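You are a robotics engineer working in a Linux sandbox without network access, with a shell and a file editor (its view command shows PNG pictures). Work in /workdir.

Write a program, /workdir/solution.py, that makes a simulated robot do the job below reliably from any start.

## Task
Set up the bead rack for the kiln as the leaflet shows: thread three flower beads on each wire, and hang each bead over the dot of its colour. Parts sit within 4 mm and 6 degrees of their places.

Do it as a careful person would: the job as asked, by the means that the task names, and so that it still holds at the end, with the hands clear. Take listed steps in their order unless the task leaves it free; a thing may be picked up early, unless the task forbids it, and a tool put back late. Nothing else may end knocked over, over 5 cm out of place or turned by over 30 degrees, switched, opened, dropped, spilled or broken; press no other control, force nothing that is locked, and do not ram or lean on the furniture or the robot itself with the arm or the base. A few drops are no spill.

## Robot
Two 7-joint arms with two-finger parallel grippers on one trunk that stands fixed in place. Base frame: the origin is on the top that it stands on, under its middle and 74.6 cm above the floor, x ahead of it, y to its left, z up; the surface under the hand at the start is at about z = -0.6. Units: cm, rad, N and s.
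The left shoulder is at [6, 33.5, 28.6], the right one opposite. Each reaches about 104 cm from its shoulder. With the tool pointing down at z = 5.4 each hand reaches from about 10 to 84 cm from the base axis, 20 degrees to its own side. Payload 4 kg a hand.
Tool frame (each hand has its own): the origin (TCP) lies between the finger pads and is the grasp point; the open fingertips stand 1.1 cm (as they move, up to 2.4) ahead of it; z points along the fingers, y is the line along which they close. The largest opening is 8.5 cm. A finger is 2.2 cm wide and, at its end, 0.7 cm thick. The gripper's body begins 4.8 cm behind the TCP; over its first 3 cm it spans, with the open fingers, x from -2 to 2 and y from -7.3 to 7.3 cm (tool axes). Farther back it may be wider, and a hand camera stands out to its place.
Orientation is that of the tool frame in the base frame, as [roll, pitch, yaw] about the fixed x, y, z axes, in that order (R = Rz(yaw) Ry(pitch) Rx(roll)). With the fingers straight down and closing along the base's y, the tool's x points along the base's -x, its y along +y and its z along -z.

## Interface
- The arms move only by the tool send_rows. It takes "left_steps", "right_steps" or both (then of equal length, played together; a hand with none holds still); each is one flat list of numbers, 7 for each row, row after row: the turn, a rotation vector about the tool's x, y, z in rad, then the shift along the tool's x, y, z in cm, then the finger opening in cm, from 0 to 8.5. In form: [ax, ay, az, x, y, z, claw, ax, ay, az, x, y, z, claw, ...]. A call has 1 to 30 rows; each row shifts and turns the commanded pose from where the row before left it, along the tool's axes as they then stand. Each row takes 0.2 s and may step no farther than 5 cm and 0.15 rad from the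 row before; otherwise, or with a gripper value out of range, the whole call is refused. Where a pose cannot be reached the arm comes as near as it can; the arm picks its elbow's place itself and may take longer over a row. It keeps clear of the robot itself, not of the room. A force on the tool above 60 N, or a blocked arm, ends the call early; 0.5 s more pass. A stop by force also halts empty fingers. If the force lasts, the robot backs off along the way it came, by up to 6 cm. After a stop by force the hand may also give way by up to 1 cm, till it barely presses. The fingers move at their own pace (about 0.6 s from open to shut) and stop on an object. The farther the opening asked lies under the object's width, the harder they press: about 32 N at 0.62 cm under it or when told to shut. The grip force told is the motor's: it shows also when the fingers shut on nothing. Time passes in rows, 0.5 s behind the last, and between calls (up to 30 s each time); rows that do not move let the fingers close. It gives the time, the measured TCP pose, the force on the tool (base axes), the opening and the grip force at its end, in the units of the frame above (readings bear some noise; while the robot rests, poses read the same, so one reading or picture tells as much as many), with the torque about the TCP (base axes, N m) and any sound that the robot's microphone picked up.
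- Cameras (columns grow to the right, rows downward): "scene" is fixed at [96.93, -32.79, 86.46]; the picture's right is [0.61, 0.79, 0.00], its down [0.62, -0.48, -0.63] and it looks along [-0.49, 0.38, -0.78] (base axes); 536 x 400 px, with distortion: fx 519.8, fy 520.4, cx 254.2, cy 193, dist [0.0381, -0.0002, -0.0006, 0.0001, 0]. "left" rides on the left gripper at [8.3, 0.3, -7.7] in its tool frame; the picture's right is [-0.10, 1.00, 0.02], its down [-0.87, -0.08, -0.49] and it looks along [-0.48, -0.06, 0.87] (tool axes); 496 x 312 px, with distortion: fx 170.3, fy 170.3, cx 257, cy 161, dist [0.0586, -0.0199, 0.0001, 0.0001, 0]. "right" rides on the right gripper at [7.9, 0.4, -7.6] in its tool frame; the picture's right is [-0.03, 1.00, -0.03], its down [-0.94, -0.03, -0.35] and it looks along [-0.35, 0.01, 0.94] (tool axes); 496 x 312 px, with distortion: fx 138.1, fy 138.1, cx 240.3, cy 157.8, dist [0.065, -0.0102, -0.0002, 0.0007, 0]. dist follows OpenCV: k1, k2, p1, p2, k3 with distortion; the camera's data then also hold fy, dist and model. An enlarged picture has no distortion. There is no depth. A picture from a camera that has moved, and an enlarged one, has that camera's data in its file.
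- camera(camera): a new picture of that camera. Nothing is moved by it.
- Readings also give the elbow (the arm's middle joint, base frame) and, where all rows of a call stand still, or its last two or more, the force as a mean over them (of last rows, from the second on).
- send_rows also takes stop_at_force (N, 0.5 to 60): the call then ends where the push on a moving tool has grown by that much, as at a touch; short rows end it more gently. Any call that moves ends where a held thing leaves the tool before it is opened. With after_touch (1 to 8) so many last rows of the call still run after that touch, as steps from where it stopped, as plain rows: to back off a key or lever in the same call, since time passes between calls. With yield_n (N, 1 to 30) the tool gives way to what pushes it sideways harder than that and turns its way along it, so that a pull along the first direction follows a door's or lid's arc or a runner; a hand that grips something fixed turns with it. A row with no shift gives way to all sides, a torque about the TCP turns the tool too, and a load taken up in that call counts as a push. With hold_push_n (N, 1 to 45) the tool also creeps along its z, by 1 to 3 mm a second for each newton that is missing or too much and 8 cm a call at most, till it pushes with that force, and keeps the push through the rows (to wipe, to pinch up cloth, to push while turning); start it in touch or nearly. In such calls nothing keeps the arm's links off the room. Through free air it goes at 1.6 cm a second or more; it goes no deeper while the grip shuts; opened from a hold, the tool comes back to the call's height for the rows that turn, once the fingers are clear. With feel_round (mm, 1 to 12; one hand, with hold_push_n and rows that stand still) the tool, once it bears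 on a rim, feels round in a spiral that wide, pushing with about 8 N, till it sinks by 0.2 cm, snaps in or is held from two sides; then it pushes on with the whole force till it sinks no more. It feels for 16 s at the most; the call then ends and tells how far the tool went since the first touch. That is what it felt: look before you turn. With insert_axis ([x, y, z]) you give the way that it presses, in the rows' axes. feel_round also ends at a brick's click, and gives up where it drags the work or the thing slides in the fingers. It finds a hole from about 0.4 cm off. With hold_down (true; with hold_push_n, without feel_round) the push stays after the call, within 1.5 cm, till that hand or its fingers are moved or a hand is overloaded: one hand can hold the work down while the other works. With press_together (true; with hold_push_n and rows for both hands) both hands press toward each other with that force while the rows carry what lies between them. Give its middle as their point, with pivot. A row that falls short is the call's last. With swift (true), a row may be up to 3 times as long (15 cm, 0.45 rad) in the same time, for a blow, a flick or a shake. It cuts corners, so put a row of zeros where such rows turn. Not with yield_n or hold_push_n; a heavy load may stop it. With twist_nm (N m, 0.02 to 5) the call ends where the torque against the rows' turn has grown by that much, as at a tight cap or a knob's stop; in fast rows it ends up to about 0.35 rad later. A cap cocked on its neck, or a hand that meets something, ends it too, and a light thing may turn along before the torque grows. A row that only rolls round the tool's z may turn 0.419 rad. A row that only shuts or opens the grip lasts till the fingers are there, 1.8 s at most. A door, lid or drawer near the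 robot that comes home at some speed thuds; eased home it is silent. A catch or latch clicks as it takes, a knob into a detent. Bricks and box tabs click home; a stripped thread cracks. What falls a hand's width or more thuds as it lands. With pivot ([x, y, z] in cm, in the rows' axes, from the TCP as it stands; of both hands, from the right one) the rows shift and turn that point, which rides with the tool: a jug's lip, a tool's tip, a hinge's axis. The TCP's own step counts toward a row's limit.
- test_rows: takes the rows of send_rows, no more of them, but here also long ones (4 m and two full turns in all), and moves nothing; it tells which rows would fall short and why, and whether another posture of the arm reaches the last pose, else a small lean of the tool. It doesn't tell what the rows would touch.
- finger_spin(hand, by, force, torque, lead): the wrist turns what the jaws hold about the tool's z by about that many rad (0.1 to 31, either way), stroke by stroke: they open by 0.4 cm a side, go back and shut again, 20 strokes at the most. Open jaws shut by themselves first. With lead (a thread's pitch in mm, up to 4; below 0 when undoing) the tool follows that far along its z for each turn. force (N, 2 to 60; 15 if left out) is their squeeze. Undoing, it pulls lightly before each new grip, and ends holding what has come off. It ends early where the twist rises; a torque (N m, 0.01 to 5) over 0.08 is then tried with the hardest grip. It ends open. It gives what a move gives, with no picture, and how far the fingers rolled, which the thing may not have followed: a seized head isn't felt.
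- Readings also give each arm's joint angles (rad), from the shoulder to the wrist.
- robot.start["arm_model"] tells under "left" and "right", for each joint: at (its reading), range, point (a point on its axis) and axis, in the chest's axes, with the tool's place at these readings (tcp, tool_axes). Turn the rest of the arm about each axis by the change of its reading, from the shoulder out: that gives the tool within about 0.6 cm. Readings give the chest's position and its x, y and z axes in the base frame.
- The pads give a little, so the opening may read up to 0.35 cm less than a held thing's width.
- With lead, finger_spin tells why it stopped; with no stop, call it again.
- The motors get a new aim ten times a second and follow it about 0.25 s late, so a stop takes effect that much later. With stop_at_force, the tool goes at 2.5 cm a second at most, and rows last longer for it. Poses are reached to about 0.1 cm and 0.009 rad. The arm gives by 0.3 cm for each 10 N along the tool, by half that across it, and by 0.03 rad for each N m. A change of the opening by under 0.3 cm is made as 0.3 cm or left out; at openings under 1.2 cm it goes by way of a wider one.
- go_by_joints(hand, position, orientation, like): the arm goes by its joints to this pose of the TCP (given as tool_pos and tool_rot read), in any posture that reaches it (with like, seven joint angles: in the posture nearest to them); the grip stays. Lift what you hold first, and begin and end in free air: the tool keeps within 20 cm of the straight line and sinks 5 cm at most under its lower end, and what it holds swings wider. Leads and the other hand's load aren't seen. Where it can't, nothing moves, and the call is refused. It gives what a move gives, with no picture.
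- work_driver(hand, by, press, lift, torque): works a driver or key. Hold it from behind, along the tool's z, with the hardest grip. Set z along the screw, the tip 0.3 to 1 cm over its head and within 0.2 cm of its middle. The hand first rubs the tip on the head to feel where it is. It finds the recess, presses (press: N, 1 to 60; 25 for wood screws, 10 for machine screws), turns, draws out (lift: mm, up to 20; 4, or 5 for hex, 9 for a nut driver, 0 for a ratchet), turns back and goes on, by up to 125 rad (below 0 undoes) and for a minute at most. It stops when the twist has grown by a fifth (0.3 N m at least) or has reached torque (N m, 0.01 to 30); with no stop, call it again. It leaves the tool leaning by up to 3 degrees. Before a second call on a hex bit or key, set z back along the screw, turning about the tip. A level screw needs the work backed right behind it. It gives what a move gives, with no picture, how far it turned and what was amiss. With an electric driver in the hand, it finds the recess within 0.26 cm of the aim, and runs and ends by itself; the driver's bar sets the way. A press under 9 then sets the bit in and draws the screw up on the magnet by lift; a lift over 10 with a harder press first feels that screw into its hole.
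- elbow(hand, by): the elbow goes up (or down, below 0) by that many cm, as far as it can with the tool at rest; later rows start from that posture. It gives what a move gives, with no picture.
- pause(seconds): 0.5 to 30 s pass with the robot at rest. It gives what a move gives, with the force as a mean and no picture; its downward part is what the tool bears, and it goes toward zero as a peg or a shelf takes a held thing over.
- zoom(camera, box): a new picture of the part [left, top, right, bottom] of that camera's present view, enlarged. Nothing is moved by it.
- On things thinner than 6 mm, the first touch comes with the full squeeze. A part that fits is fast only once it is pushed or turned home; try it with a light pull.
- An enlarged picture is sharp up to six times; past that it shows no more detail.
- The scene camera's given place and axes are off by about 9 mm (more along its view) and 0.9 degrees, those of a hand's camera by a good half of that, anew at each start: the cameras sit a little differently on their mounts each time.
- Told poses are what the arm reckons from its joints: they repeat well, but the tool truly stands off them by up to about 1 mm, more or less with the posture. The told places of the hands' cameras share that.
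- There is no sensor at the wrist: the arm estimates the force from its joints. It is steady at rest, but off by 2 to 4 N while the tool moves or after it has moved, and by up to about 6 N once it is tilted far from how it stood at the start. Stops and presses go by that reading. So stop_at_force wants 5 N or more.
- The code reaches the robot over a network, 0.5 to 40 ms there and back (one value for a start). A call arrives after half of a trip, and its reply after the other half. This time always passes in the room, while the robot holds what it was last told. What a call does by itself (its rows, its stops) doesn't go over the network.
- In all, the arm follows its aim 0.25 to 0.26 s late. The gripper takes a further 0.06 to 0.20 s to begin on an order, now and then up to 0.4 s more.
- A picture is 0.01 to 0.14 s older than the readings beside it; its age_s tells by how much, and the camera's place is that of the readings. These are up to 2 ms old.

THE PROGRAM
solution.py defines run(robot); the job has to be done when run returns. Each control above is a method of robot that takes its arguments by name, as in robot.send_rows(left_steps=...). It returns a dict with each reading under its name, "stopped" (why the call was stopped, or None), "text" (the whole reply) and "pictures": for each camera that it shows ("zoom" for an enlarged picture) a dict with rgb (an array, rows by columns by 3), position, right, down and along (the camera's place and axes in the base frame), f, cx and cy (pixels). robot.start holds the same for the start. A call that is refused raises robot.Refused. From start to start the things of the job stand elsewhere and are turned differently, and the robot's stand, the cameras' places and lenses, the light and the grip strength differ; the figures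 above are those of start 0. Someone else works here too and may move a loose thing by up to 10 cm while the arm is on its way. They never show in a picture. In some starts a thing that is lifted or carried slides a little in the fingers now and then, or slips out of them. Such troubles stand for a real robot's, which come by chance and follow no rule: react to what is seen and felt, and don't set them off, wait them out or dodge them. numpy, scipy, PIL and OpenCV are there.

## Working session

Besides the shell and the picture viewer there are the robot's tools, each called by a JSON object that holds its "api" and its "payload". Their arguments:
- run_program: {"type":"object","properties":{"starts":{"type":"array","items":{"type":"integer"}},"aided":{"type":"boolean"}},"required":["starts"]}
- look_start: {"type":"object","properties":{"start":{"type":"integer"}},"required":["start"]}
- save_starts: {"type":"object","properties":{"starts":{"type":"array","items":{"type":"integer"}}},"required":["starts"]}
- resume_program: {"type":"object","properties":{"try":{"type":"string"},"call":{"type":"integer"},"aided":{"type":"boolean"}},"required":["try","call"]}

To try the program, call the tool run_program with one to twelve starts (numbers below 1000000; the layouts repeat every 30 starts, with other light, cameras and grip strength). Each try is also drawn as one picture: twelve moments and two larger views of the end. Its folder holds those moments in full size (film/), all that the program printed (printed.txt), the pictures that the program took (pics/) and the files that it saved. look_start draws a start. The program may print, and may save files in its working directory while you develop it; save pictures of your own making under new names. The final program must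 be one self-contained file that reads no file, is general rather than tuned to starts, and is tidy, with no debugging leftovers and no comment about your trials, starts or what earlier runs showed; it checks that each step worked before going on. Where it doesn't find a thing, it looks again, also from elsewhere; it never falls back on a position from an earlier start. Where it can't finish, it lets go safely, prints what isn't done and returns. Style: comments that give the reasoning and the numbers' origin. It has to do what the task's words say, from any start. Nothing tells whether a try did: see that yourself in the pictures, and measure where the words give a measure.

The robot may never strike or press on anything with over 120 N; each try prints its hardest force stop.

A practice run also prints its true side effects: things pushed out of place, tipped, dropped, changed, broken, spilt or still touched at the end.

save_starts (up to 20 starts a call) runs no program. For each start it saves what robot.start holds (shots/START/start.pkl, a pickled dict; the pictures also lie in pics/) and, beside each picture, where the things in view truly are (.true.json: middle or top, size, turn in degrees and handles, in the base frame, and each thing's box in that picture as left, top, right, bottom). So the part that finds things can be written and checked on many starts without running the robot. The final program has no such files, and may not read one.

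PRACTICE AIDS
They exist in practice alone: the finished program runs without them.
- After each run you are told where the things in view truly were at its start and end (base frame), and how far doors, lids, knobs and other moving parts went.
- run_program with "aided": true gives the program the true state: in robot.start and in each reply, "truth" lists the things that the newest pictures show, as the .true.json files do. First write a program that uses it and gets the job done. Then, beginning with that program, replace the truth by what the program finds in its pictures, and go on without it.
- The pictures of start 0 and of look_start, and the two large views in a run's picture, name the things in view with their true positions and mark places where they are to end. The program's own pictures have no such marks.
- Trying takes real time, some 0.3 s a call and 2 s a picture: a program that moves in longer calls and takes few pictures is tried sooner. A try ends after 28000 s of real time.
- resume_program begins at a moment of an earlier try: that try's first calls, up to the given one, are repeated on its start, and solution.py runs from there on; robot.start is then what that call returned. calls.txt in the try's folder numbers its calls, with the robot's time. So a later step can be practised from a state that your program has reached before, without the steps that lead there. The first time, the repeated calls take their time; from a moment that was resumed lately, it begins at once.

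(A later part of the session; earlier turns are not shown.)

```bash
cd /workdir && cat src/20_foot.py dev/collect.py dev/rec.py dev/build.py dev/mont.py dev/lay.py
```

```text
class Rack:
    """The rack's axes and scale. The origin is on the board's top under the foot's middle."""

    def __init__(self, origin, angle, scale):
        self.origin, self.angle, self.scale = np.array(origin, float), angle, scale
        self.u, self.v = level(angle), level(angle - np.pi / 2)

    def at(self, u, v, height=0.0):
        """The base-frame place of full-size rack coordinates."""
        return self.origin + self.scale * (u * self.u + v * self.v + height * UP)

    def local(self, points):
        return (points - self.origin) @ np.column_stack([self.u, self.v, UP]) / self.scale

    def dots(self):
        """The nine dots, row by row from the robot outward, each row along u."""
        return np.array([self.at(*(DOT_PITCH * [column, row]), FOOT_TOP)
                         for row in (-1, 0, 1) for column in (-1, 0, 1)])


def round_spots(picture, middle, half, step):
    """Places and hues of dot-sized round spots on the level plane through the middle."""
    grid = sheet(middle, level(0), level(np.pi / 2), half, half, step)
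    hue = blur(picture.tones(grid)[..., 1:].copy(), 0.05 / step + 0.5)
    # A median over 4 cm is the wood's hue, as a dot covers a tenth of that square.
    width = int(2 / step) * 2 + 1
    levels = np.clip(hue * 70 + 90, 0, 255).astype(np.uint8)
    wood = np.dstack([cv2.medianBlur(levels[..., i].copy(), width) for i in (0, 1)])
    contrast = np.linalg.norm(hue - (wood - np.float32(89.5)) / 70, axis=2)
    peak = cv2.dilate(blur(contrast, 0.15 / step), np.ones((width // 3, width // 3)))
    # The palest dot, the pink one, stands out by 0.4; its edge is where half of that is left.
    mask = (contrast > peak / 2) & (peak > 0.17) & picture.shows(grid)
    count, labels, stats, _ = cv2.connectedComponentsWithStats(mask.astype(np.uint8))
    spots = []
    for label in range(1, count):
        if not 0.5 < stats[label, 4] * step ** 2 / (np.pi * DOT_RADIUS ** 2) < 1.5:
            continue
        inside = labels == label
        points = grid[inside]
        narrow, wide = np.sqrt(np.linalg.eigvalsh(np.cov(points[:, :2].T)))
        filled = len(points) * step ** 2 / (4 * np.pi * narrow * wide + 1e-9)
        if narrow > (0.9 - step) * wide and filled > 0.96 and picture.shows(points, 3).all():
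            spots.append([*points.mean(0), *np.median(hue[inside], axis=0)])
    return np.reshape(spots, (-1, 5))


def find_dots(picture, middle, half, step, least=7):
    """The rack whose grid of dots the picture shows, and the spot of each dot seen, by number."""
    spots = round_spots(picture, middle, half, step)
    seen = spots[:, 0] + 1j * spots[:, 1]       # as complex numbers, a product scales and turns
    pattern = Rack(np.zeros(3), 0, 1).dots() @ [1, 1j, 0]
    best = None
    for first, second in zip(*np.nonzero(np.abs(np.abs(seen[:, None] - seen) - 4.5) < 0.7)):
        for anchor in pattern[[0, 1, 3, 4, 6, 7]]:
            factor = (seen[second] - seen[first]) / DOT_PITCH[0]
            gaps = np.abs((seen[first] + (pattern - anchor) * factor)[:, None] - seen)
            dots = np.flatnonzero(gaps.min(1) < 1.0)
            if len(dots) < least or factor.imag < 0:
                continue
            matches = gaps.argmin(1)[dots]
            terms = np.column_stack([pattern[dots], np.ones(len(dots))])
            fit = np.linalg.lstsq(terms, seen[matches], rcond=None)[0]
            # The two pitches differ, so the grid fits worse when turned by a right angle.
            merit = len(dots) - 10 * np.abs(terms @ fit - seen[matches]).mean()
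            if best is None or merit > best[0]:
                best = merit, fit, dict(zip(dots, spots[matches]))
    if best is None:
        return None, {}
    _, (factor, centre), found = best
    origin = [centre.real, centre.imag, middle[2] - FOOT_TOP * abs(factor)]
    return Rack(origin, np.angle(factor), abs(factor)), found


def adjust(rack, sightings, heights):
    """Fits the rack and each camera's correction to the dots as seen in several pictures.

    sightings: for each camera a list of (picture, spots by dot). heights: the foot's top as each
    hand felt it. An arm may be off by 1 mm, so each gets that much play in where it sees the foot.
    """
    cameras = list(sightings)
    top = np.mean(list(heights.values()))
    pixels = {camera: [picture.project(np.array(list(spots.values()))[:, :3])
                       for picture, spots in sightings[camera]] for camera in cameras}

    def rack_of(values):
        return Rack([*values[:2], top - FOOT_TOP * values[3]], *values[2:4])

    def misfit(values):
        dots, terms = rack_of(values).dots(), []
        for camera, own in zip(cameras, values[4:].reshape(-1, 8)):
            shifted = dots + [*own[6:], heights.get(camera, top) - top]
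            for (picture, spots), seen in zip(sightings[camera], pixels[camera]):
                miss = picture.correct(own[:6]).project(shifted[list(spots)]) - seen
                terms.append(miss.ravel() / picture.focal / 0.0015)     # good to 1.5 mrad
            terms.append(own / [0.7, 0.7, 0.7, 0.012, 0.012, 0.012, 0.05, 0.05])    # as specified
        return np.concatenate(terms)

    start = np.r_[rack.origin[:2], rack.angle, rack.scale, np.zeros(8 * len(cameras))]
    values = least_squares(misfit, start, loss="soft_l1", x_scale="jac").x
    for camera, own in zip(cameras, values[4:].reshape(-1, 8)):
        camera.correction = own[:6]
    return rack_of(values)


EXTRA={}
def run(robot):
    rd=dict(robot.start); scene=Camera(robot,'scene'); L=Hand(robot,'left',rd); R=Hand(robot,'right',rd)
    rack=None
    for c in (scene,R,L):
        r,sp=find_dots(c.look(np.array([46,2,2.]),22),np.array([46,2,2.]),30,0.15)
        if not r: print('no foot in',c.name)
        rack=rack or r
    z0=rack.origin[2]
    def view(h,X,z,slant,pref=None,w=0,lat=(0,)):
        best=None
        for hd in np.arange(24)*np.pi/12+rack.angle:
          for la in lat:
           for lean in (0,0.2,0.4):
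            A=downward(hd,lean); m=A@h.mount[0]; d=z0+z+m[2]-X[2]
            p=X+d*(UP+np.tan(slant)*level(hd)+np.tan(la)*level(hd+np.pi/2))-m
            if not h.reaches(p,A): continue
            pts=[p,p+A@[9,0,-8],p+A@[-5,0,-8]]
            if min(rack.local(q)[1]+13+0.53*(q[2]-3) for q in pts)<2.5: continue
            if min(np.hypot(*(q[:2]-b)) for q in pts for b in ([0,0],[6,33.5],[6,-33.5]))<15: continue
            cost=np.linalg.norm(p-h.pos)/22+abs(h.posture(p,A)[1]-h.posture(h.pos,h.axes)[1])/0.7+lean*20+(w*abs(wrap(hd-pref,np.pi)) if w else 0)
            if best is None or cost<best[0]: best=cost,p,A
        if best is None: print('no view',h.name,np.round(X),slant); return False
        try: h.move(best[1],best[2])
        except Setback as e: print(e,np.round(best[1])); return False
        return True
    def park(h):
        for v in (2,8,14,20):
            p=rack.at(33*h.side,v)+UP*20; A=downward(bearing(p-h.shoulder))
            if h.reaches(p,A) and np.hypot(*(p-h.shoulder)[:2])>24: return h.move(p,A)
    park(L)
    sight={}; heights={}
    for h in (R,L):
        out=bearing(rack.origin-h.shoulder); sight[h]=[]; robot.tag='cal'
        for k,(dh,z,x,y) in enumerate([(1.2,19,1,0),(1.2,11,4,-7),(0,11,3,8),(0,11,3,-8),(-1.3,11,4,6),(-1.3,11,2,-2)]):
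            A=downward(out+h.roll_sense*dh); p=rack.origin+UP*z-A@[x,y*h.roll_sense,0]
            if not h.reaches(p,A): print('cal unreachable',h.name,k); continue
            h.move(p,A)
            top=rack.at(0,0,FOOT_TOP); pic=h.look(top,8.5); r,sp=find_dots(pic,top,12,0.05,5)
            if r: sight[h].append((pic,sp))
            if len(sp)<7: print('cal',h.name,k,len(sp))
            if r and h is R and k==0: rack=r
        h.asked=0; top=rack.at(0,0,FOOT_TOP)
        h.follow([(top+UP*9,h.axes),(top+UP*(2.4+(2.2 if h is R else 0.6)),h.axes)])
        if not h.feel(top+UP*0.4): print('no touch')
        heights[h]=h.pos[2]-fingertip(0)
        h.asked=8.5; h.move(h.pos+UP*10)
        if h is L: sight[scene]=sc
        rack=adjust(rack,sight,heights); z0=rack.origin[2]
        print(h.name,np.round(rack.origin,2),'%.2f %.4f'%(np.degrees(rack.angle),rack.scale),np.round(h.correction,3),'h %.2f'%heights[h])
        T=robot.start['truth']
        for u in ((0,-21,-42) if h is R else (0,21,42)):
            robot.tag='survey'
            if view(h,rack.at(u,2),19,0.25,rack.angle,3):
                for v in(-8,12): h.look(rack.at(u,v),13)
        todo=[t for t in T if t['name'] in('flower bead','notched end plate') and (t['centre'][1]<0)==(h is R)]
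        while todo:
            t=min(todo,key=lambda t:np.linalg.norm(t['centre']-h.pos)); todo.remove(t); X=np.array(t['centre']); robot.tag=t
            pl='plate' in t['name']
            for sl in (0,0.4):
                if view(h,X+UP*3*pl,TRAVEL+2*pl,sl): h.look(X+UP*2*pl,8 if pl else 3)
        if h is L:
            robot.tag='wires'
            for sl in(0.1,0.45):
                if view(h,rack.at(*REST_MIDDLE,2),TRAVEL+2,sl,rack.angle+np.pi/2,3): h.look(rack.at(*REST_MIDDLE,2),9)
        park(h)
        if h is R:
            robot.tag='cal'; top=rack.at(0,0,FOOT_TOP); pic=scene.look(top,8.5); r,sp=find_dots(pic,top,12,0.05,5); sc=[(pic,sp)] if r else []
            if len(sp)<9: print('scene dots',len(sp))
            robot.tag='leaflet'; scene.look(rack.at(0,-25,13),19)
            robot.tag='scene'
            for u in(-40,-14,14,40): scene.look(rack.at(u,2),19)
    EXTRA.update(rack=(rack.origin,rack.angle,rack.scale),corr={c.name:c.correction for c in(L,R,scene)},heights={h.name:z for h,z in heights.items()})
    import os
    if abs(robot.start['left_tool_pos'][0]-43.31)<0.005:
        print(robot.test_rows(right_steps=[0,0,0,1,0,0,8.5,0,0,0,90,0,0,8.5])); print(robot.test_rows(right_steps=[0,0,0,1,0,0,8.5]))
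        try: R.send([[0,0,0.4,1,0,0,8.5]]); print('roll+shift ok')
        except robot.Refused as e: print(e)
        p0,A=R.pos,R.axes; c=np.zeros(3)
        for d in [[0,0,-.2],[1,0,0],[1,0,0],[1,0,0],[-1,0,0],[-1,0,0],[-1,0,0],[0,0,.05],[0,0,.05],[0,0,.05],[0,0,.05],[0,0,-.05],[0,0,-.05],[0,0,-.05]]:
            R.send([[0,0,0,*(np.array(d)/2),8.5]]*2); c+=d; print(d,np.round((R.pos-p0)@A-c,2))
import pickle, time, traceback, sys as _sys
class Rec:
    def __init__(s,robot):
        s._r=robot; s.start=robot.start; s.Refused=robot.Refused; s.log=[]; s.tag=''; s.t=0
    def __getattr__(s,name):
        f=getattr(s._r,name)
        def call(**kw):
            r=f(**kw); e={k:v for k,v in r.items() if k not in('pictures',)}
            if name=='zoom':
                e['pic']={k:v for k,v in r['pictures']['zoom'].items() if k!='rgb'}
                e['corr']=_sys._getframe(1).f_locals['self'].correction.copy() if 'self' in _sys._getframe(1).f_locals else None
            e['call']=name; e['kw']=kw; e['tag']=s.tag; e['stack']=[x.name for x in traceback.extract_stack()[-9:-1]]; s.t=r.get('time',s.t); e['t']=s.t
            s.log.append(e)
            if name not in('zoom','test_rows','camera'):
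                x=[l[:220] for l in r['text'].split('\n') if not l.startswith(('time','left_','right_','chest','stops so far','hardest')) and 'allow a turn' not in l and 'as much as was asked' not in l]
                if x: print('   !',len(s.log),'t=%.0f'%s.t,x)
            return r
        return call
_run=run
def run(robot):
    global REC
    REC=rec=Rec(robot); t=time.time()
    try: _run(rec)
    except Exception: traceback.print_exc(file=_sys.stdout)
    finally:
        st=dict(robot.start); st['pictures']={c:dict(p,rgb=np.zeros_like(p['rgb'][:,:,:1])) for c,p in st.get('pictures',{}).items()}
        pickle.dump({'start':st,'log':rec.log,'extra':globals().get('EXTRA')},open('log.pkl','wb'))
        print('real %.0f s cpu %.0f s'%(time.time()-t,time.process_time()))
import sys,glob
# build.py            -> final program ; build.py dev [extra.py] -> with recorder
src=''.join(open(f).read() for f in sorted(glob.glob('/workdir/src/*.py'))).rstrip()+'\n'
open('/workdir/dev/lib.py','w').write(src)
if len(sys.argv)>1:
    for f in sys.argv[2:]: src+='\n\n'+open(f).read()
    src+='\n\n'+open('/workdir/dev/rec.py').read()
if 'libonly' not in sys.argv: open('/workdir/solution.py','w').write(src)
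import sys,cv2,glob,numpy as np
def mont(ims,cols=3,out='dev/v.png',labels=None,scale=1):
    H=max(i.shape[0] for i in ims);W=max(i.shape[1] for i in ims)
    T=[]
    for k,i in enumerate(ims):
        if i.ndim==2: i=cv2.cvtColor(i,cv2.COLOR_GRAY2BGR)
        o=np.zeros((H,W,3),np.uint8);o[:i.shape[0],:i.shape[1]]=i
        if labels: cv2.putText(o,str(labels[k]),(3,14),0,0.5,(0,255,255),1)
        T.append(o)
    while len(T)%cols:T.append(np.zeros((H,W,3),np.uint8))
    M=np.vstack([np.hstack(T[r:r+cols]) for r in range(0,len(T),cols)])
    if scale!=1: M=cv2.resize(M,None,fx=scale,fy=scale,interpolation=cv2.INTER_AREA)
    cv2.imwrite(out,M)
if __name__=='__main__':
    fs=sys.argv[2:]
    mont([cv2.imread(f) for f in fs],int(sys.argv[1]),labels=[f.split('/')[-1] for f in fs])
import pickle,json,numpy as np,cv2
def things(i):
    th={}
    for c in ['scene','left','right']:
        for t in json.load(open(f'shots/{i}/pics/000_{c}.true.json'))['things']:
            th[(t['name'],tuple(t.get('centre',t.get('top'))))]=t
    return list(th.values())
if __name__=='__main__':
  ims=[]
  for i in range(30):
    s=pickle.load(open(f'shots/{i}/start.pkl','rb'))
    im=np.full((270,330,3),255,np.uint8)
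    P=lambda x,y:(int(165-y*2.4),int(250-x*2.4))
    for t in things(i):
        c=t['centre'];a=np.radians(t['yaw']);sx,sy=t['size'][:2]
        if 'plate' in t['name']: pass
        R=np.array([[np.cos(a),-np.sin(a)],[np.sin(a),np.cos(a)]])
        pts=[P(*(np.array(c[:2])+R@np.array([u*sx/2,v*sy/2]))) for u,v in [(-1,-1),(1,-1),(1,1),(-1,1)]]
        col=(0,0,0)
        if 'flower' in t['name']: col=(0,0,255) if t['tilt'] else (0,160,0)
        if 'leaf' in t['name']: col=(255,0,0)
        cv2.polylines(im,[np.array(pts)],True,col,1)
    for y in (33.5,-33.5): cv2.circle(im,P(6,y),8,(0,0,0),-1)
    for h in ('left','right'): cv2.drawMarker(im,P(*s[h+'_tool_pos'][:2]),(255,0,255),0,8)
    cv2.putText(im,str(i),(5,20),0,0.6,(0,0,0),2); cv2.rectangle(im,(0,0),(329,269),(128,128,128))
    ims.append(im)
  cv2.imwrite('dev/v.png',np.vstack([np.hstack(ims[r*5:r*5+5]) for r in range(6)]))
  names={}
  for i in range(40):
    for t in things(i): names.setdefault(t['name'],[]).append((i,t['size']))
  for n,v in names.items(): print(n,len(v),np.min([x[1] for x in v],0),np.max([x[1] for x in v],0))
  for i in range(40):
    print(i,len([t for t in things(i) if 'flower' in t['name']]),[t['tilt'] for t in things(i) if t['tilt'] and 'wire' not in t['name']],end='; ')
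```

```bash
cd /workdir && cut -c1-900 runs/010_start0/printed.txt | tail -40; ls runs/010_start0 runs/010_start0/pics | head -30; cat dev/exp_full.py dev/base1.py
```

```text
right [47.51  8.21  0.5 ] 91.84 0.9257 [-0.549 -0.649  0.543  0.007 -0.007  0.005] h 1.98
left [47.5   8.23  0.51] 91.84 0.9257 [ 0.141  0.541  0.133 -0.009 -0.002 -0.003] h 2.00
{'stopped': None, 'text': 'right hand would fall short: row 2 (row 2: joint 4 at its end (1 is at the shoulder); short by 66.8 cm and 0.0 rad; no clear posture reaches the last pose from here)', 'right hand would fall short': 'row 2 (row 2: joint 4 at its end (1 is at the shoulder); short by 66.8 cm and 0.0 rad; no clear posture reaches the last pose from here)', 'truth': [{'name': 'notched end plate', 'centre': [45.5, -9.1, 3.5], 'size': [1.3, 13.0, 6.1], 'yaw': -100.0, 'tilt': 0, 'foot_top_z': [0.5, 6.6]}, {'name': 'notched end plate', 'centre': [46.0, -13.0, 3.5], 'size': [1.3, 13.0, 6.1], 'yaw': 82.0, 'tilt': 0, 'foot_top_z': [0.5, 6.6]}, {'name': 'bead wire', 'centre': [39.3, 32.9, 2.1], 'size': [18.5, 0.4, 0.4], 'yaw': -88.0, 'tilt': 15, 'foot_top_z': [1.9, 2.4]}, {'name': 'flower bead', 'centre': [48.8, -19.4, 1.1], 'size': [2.7, 2.6, 1.3], 'yaw': 166.0, 'tilt': 0, 'foot_top_z': [
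{'stopped': None, 'text': 'every row is in reach', 'every row is in reach': '', 'truth': [{'name': 'notched end plate', 'centre': [45.5, -9.1, 3.5], 'size': [1.3, 13.0, 6.1], 'yaw': -100.0, 'tilt': 0, 'foot_top_z': [0.5, 6.6]}, {'name': 'notched end plate', 'centre': [46.0, -13.0, 3.5], 'size': [1.3, 13.0, 6.1], 'yaw': 82.0, 'tilt': 0, 'foot_top_z': [0.5, 6.6]}, {'name': 'bead wire', 'centre': [39.3, 32.9, 2.1], 'size': [18.5, 0.4, 0.4], 'yaw': -88.0, 'tilt': 15, 'foot_top_z': [1.9, 2.4]}, {'name': 'flower bead', 'centre': [48.8, -19.4, 1.1], 'size': [2.7, 2.6, 1.3], 'yaw': 166.0, 'tilt': 0, 'foot_top_z': [0.5, 1.8]}, {'name': 'flower bead', 'centre': [35.4, 32.9, 1.1], 'size': [2.7, 2.6, 1.3], 'yaw': 95.0, 'tilt': 0, 'foot_top_z': [0.5, 1.8]}, {'name': 'flower bead', 'centre': [36.5, 28.8, 1.1], 'size': [2.7, 2.6, 1.3], 'yaw': -71.0, 'tilt': 0, 'foot_top_z': [0.5, 1.8]}, {'name': 'bead 
row 1 steps farther than a row can; nothing moved
[0, 0, -0.2] [-0.01 -0.02 -0.04]
[1, 0, 0] [ 0.03  0.02 -0.01]
[1, 0, 0] [-0.01 -0.04 -0.01]
[1, 0, 0] [ 0.   -0.06 -0.  ]
[-1, 0, 0] [ 0.05 -0.03 -0.06]
[-1, 0, 0] [ 0.01 -0.01 -0.02]
[-1, 0, 0] [ 0.04 -0.02 -0.  ]
[0, 0, 0.05] [ 0.06 -0.01 -0.03]
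[0, 0, 0.05] [ 0.06 -0.01 -0.09]
[0, 0, 0.05] [ 0.03 -0.01 -0.02]
[0, 0, 0.05] [ 0.04 -0.01 -0.08]
[0, 0, -0.05] [ 0.04 -0.01 -0.03]
[0, 0, -0.05] [ 0.04 -0.01  0.02]
[0, 0, -0.05] [ 0.05 -0.01 -0.03]
real 103 s cpu 2 s
runs/010_start0:
calls.txt
film
film.png
log.pkl
pics
printed.txt
solution.py

runs/010_start0/pics:
000_left.json
000_left.png
000_right.json
000_right.png
000_scene.json
000_scene.png
001_zoom.json
001_zoom.png
002_zoom.json
002_zoom.png
003_zoom.json
003_zoom.png
007_zoom.json
007_zoom.png
009_zoom.json
009_zoom.png
012_zoom.json
012_zoom.png
014_zoom.json
014_zoom.png
def run(robot):
    b=B(robot); S=0.954; Z=np.array([0,0,1.])
    a=np.radians(88.1);u=np.array([np.cos(a),np.sin(a),0]);v=np.array([u[1],-u[0],0]); zb=0.39
    F=np.array([48.64,-0.15,zb]); hv=a-np.pi/2; hu=a-np.pi
    def go(h,p,R,op=None,**k): return b.go(h,p,R,op,quiet=True,**k)
    def fine(h,p,R,op=None,**k): go(h,p,R,op,**k); go(h,p,R)
    def grip(h,op):
        b.op[h]=op; b.last=r=robot.send_rows(**{h+'_steps':[0,0,0,0,0,0,op]}); print(h,'grip',op,r[h+'_opening'],r[h+'_grasp_force'],r[h+'_ft_force'],r['time'],extra(r))
    def up(h,dz,**k): p,R=b.pose(h); go(h,p+Z*dz,R,**k)
    def truth(names,near=None):
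        r=robot.camera(camera='scene')
        for t in r['truth']:
            c=np.array(t['centre'])
            if any(n in t['name'] for n in names) and np.linalg.norm(c-F)<13: print('   T',t['name'],np.round([(c-F)@u/S,(c-F)@v/S,(c-F)[2]/S],2),t['yaw'],t['tilt'],t['size'])
    go('left',[48,35,25],down(hu)); go('right',[48,-18,20],down(0),0)
    go('right',F+Z*(1.53+2.4+0.8),down(0))
    for i in range(2):
        b.go('right',F+Z*(1.53+2.4-0.8),down(0),step=0.1,stop_at_force=6); print(b.last['right_tool_pos'],b.last['text'][-300:] if i==0 else '')
        r=robot.pause(seconds=0.5); print(r['right_tool_pos'],r['right_ft_force'])
        b.go('right',F+Z*(1.53+2.4+0.8),down(0))
    up('right',8)
    for P,yaw,su in (([43.6,-14.3],72,8),([45.1,-22.2],73,-8)):
        R=down(np.radians(yaw-90)); g=np.r_[P,zb+6.6*S-1.8+2.4]
        fine('right',g+Z*3,R,2.4); go('right',g,R); grip('right',0); up('right',4)
        t=F+u*su*S+Z*(8.2*S-1.8+2.4)
        go('right',t+Z*2.5,down(hv)); fine('right',t+Z*1.3,down(hv))
        b.go('right',t-Z*0.5,down(hv),step=0.15,stop_at_force=7); print('seat',b.pose('right')[0]-t)
        grip('right',2.4); up('right',4); truth(['plate','foot'])
    go('right',[55,-20,14],down(0))
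    W=np.array([41.8,25.8,zb+1.75*S]); R=down(hu); g=W+u*3.2*S+Z*(2.4-0.6)
    fine('left',g+Z*3,R,1.6); go('left',g,R); grip('left',0); up('left',10)
    b.cam('left','held')
    th=np.radians(60); RL=down(hu+0.5,th); w=RL[:,0]; G=np.array([58,10,9.0]); 
    go('left',G-RL[:,2]*1.8+Z*5,RL); b.go('left',G-RL[:,2]*1.8,RL)
    for X,yaw in (([61.8,-19.4],45),([60.9,-25.5],-75),([49.2,-33.6],-173)):
        pl,RL=b.pose('left'); w=RL[:,0]; tip=pl+RL[:,2]*1.8+w*13.2*S
        R=down(np.radians((yaw+30)%60-30)); g=np.r_[X,zb+0.2+2.4]
        go('right',g+Z*8,R,3.8); fine('right',g+Z*2,R); go('right',g,R); grip('right',0); up('right',12)
        p,R=b.pose('right'); b.zoomat('right',p+R[:,2]*1.9,2.2,'inhand')
        sw,_=split(np.c_[RL[:,2],RL[:,1],-w]); RR=rotv(sw)@down(hu+0.5+np.pi/2)
        go('right',tip+w*6,RR); fine('right',tip+w*3.6,RR); b.zoomat('right',tip,3,'tip')
        b.go('right',tip-w*3.0,RR,step=0.5,stop_at_force=6)
        b.zoomat('scene',tip,12,'thread')
        grip('right',3.8); go('right',tip+w*5,RR); b.cam('left','threaded')
    go('right',[55,-25,18],down(0))
    up('left',5); t=F+u*3.2*S-v*5*S+Z*(7.2*S+1.8)
    go('left',t+Z*4,down(hu),step=2,turn=0.1); fine('left',t+Z*1.5,down(hu)); b.cam('left','lay')
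    b.go('left',t+Z*0.1,down(hu),step=0.3); truth(['wire','flower']); grip('left',1.4); up('left',4); truth(['wire','flower','plate'])
    b.cam('left','laid')
    for sg in (1,-1):
        c=F-v*5*S+Z*(7.0*S+2.4-0.6); g=c+u*sg*(1.4*S+0.85)
        fine('left',g+Z*2.5,down(hu),3.4); go('left',g,down(hu)); grip('left',0); 
        b.go('left',g+u*sg*3.2*S+Z*0.1,down(hu),step=0.6); grip('left',3.4); up('left',3); truth(['wire','flower'])
    up('left',4); b.cam('left','laid'); b.zoomat('scene',F+Z*5,9,'end')
    b.save()
def wrap(a): return (a+np.pi)%(2*np.pi)-np.pi
SH={'left':np.array([6,33.5]),'right':np.array([6,-33.5])}
def split(R):
    z=R[:,2]; ax=np.cross([0,0,-1.0],z); n=np.linalg.norm(ax)
    sw=ax/n*np.arctan2(n,-z[2]) if n>1e-9 else np.zeros(3)
    x=rotv(-sw)@R[:,0]; return sw,np.arctan2(x[1],x[0])
def rows2(s,h,p1,R1,op=None,step=4.0,turn=0.14):
    p0,R0=s.pose(h)
    if op is not None: s.op[h]=op
    (s0,h0),(s1,h1)=split(R0),split(R1)
    az=lambda p:np.arctan2(*(p[:2]-SH[h])[::-1])
    q7=s.last[h+'_joint angles'][6]*(1 if h=='left' else -1)
    h0=az(p0)-q7+wrap(h0-az(p0)+q7); h1=az(p1)+wrap(h1-az(p1))
    n=int(max(1,np.ceil(np.linalg.norm(p1-p0)/step),np.ceil(np.hypot(np.linalg.norm(s1-s0),h1-h0)*1.03/turn)))
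    while True:
        out=[];R=R0
        for i in range(1,n+1):
            t=i/n; Rn=rotv(s0+(s1-s0)*t)@down(h0+(h1-h0)*t)
            out.append(list(Ro.from_matrix(R.T@Rn).as_rotvec())+list(R.T@(p1-p0)/n)+[s.op[h]]); R=Rn
        if np.linalg.norm(np.array(out)[:,:3],axis=1).max()<0.149: break
        n+=1
    return [float(x) for r in out for x in r]
B.rows=rows2
def go2(s,h,p1,R1,op=None,step=4.0,turn=0.14,quiet=False,**kw):
    p1=np.array(p1,float); rows=s.rows(h,p1,R1,op,step,turn)
    for i in range(0,len(rows),210): s.last=r=s.r.send_rows(**{h+'_steps':rows[i:i+210]},**kw)
    p,R=s.pose(h)
    if not quiet or r['stopped'] or np.linalg.norm(p-p1)>0.3: print(h[0],len(rows)//7,'t=%.1f'%r['time'],'err',np.round(p-p1,2),np.round(Ro.from_matrix(R1.T@R).as_rotvec(),3),'q',np.round(r[h+'_joint angles'],1),'elbz',r[h+'_elbow'][2],'F',r[h+'_ft_force'],'op',r[h+'_opening'],r[h+'_grasp_force'],r['stopped'] or '',extra(r))
    return r
def extra(r): return [l[:150] for l in r['text'].split('\n') if not l.startswith(('time','left_','right_','chest')) and 'allow a turn' not in l] or ''
B.go=go2
```

```bash
cd /workdir && python3 dev/lay.py | cut -c1-400 | head -30; nproc; free -g; python3 -c "import cv2,scipy,numpy;print(cv2.__version__,scipy.__version__,numpy.__version__)"
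```

```text
notched end plate 80 [ 1.3 13.   6.1] [ 1.4 14.   6.6]
bead wire 120 [18.5  0.4  0.4] [20.   0.4  0.4]
flower bead 360 [2.7 2.6 1.3] [2.9 2.8 1.4]
bead rack foot 37 [19.4 15.7  2.4] [21.  17.   2.6]
bead rack board 22 [77.7 27.8  3.5] [83.7 29.9  3.8]
bead rack leaflet 15 [42.  19.3 26.5] [42.  19.3 26.5]
grog cup 3 [8.  7.8 9. ] [8.  7.8 9. ]
brush pot 1 [ 8.6  8.4 10. ] [ 8.6  8.4 10. ]
glaze jar 2 [6.6 6.6 9.9] [6.6 6.6 9.9]
0 9 []; 1 9 []; 2 9 [41]; 3 9 []; 4 9 []; 5 9 []; 6 9 []; 7 9 [41, 37]; 8 9 [36]; 9 9 []; 10 9 [40]; 11 9 []; 12 9 [28, 33, 33]; 13 9 []; 14 9 [38]; 15 9 []; 16 9 [39, 39]; 17 9 []; 18 9 [41]; 19 9 [35]; 20 9 []; 21 9 []; 22 9 [90]; 23 9 [90, 42]; 24 9 []; 25 9 [44]; 26 9 []; 27 9 [30]; 28 9 []; 29 9 [38, 37]; 30 9 []; 31 9 []; 32 9 [41]; 33 9 []; 34 9 []; 35 9 []; 36 9 []; 37 9 [44, 37]; 38 9 [36
2
               total        used        free      shared  buff/cache   available
Mem:               3           0           3           0           0           3
Swap:              0           0           0
4.12.0 1.16.1 2.3.5
```

```bash
cd /workdir && python3 - <<'E'
s=open('dev/collect.py').read()
i=s.index('    import os\n')
open('dev/collect.py','w').write(s[:i])
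E
python3 dev/build.py dev dev/collect.py; python3 dev/lay.py >/dev/null; echo ok
```

```text
ok
```

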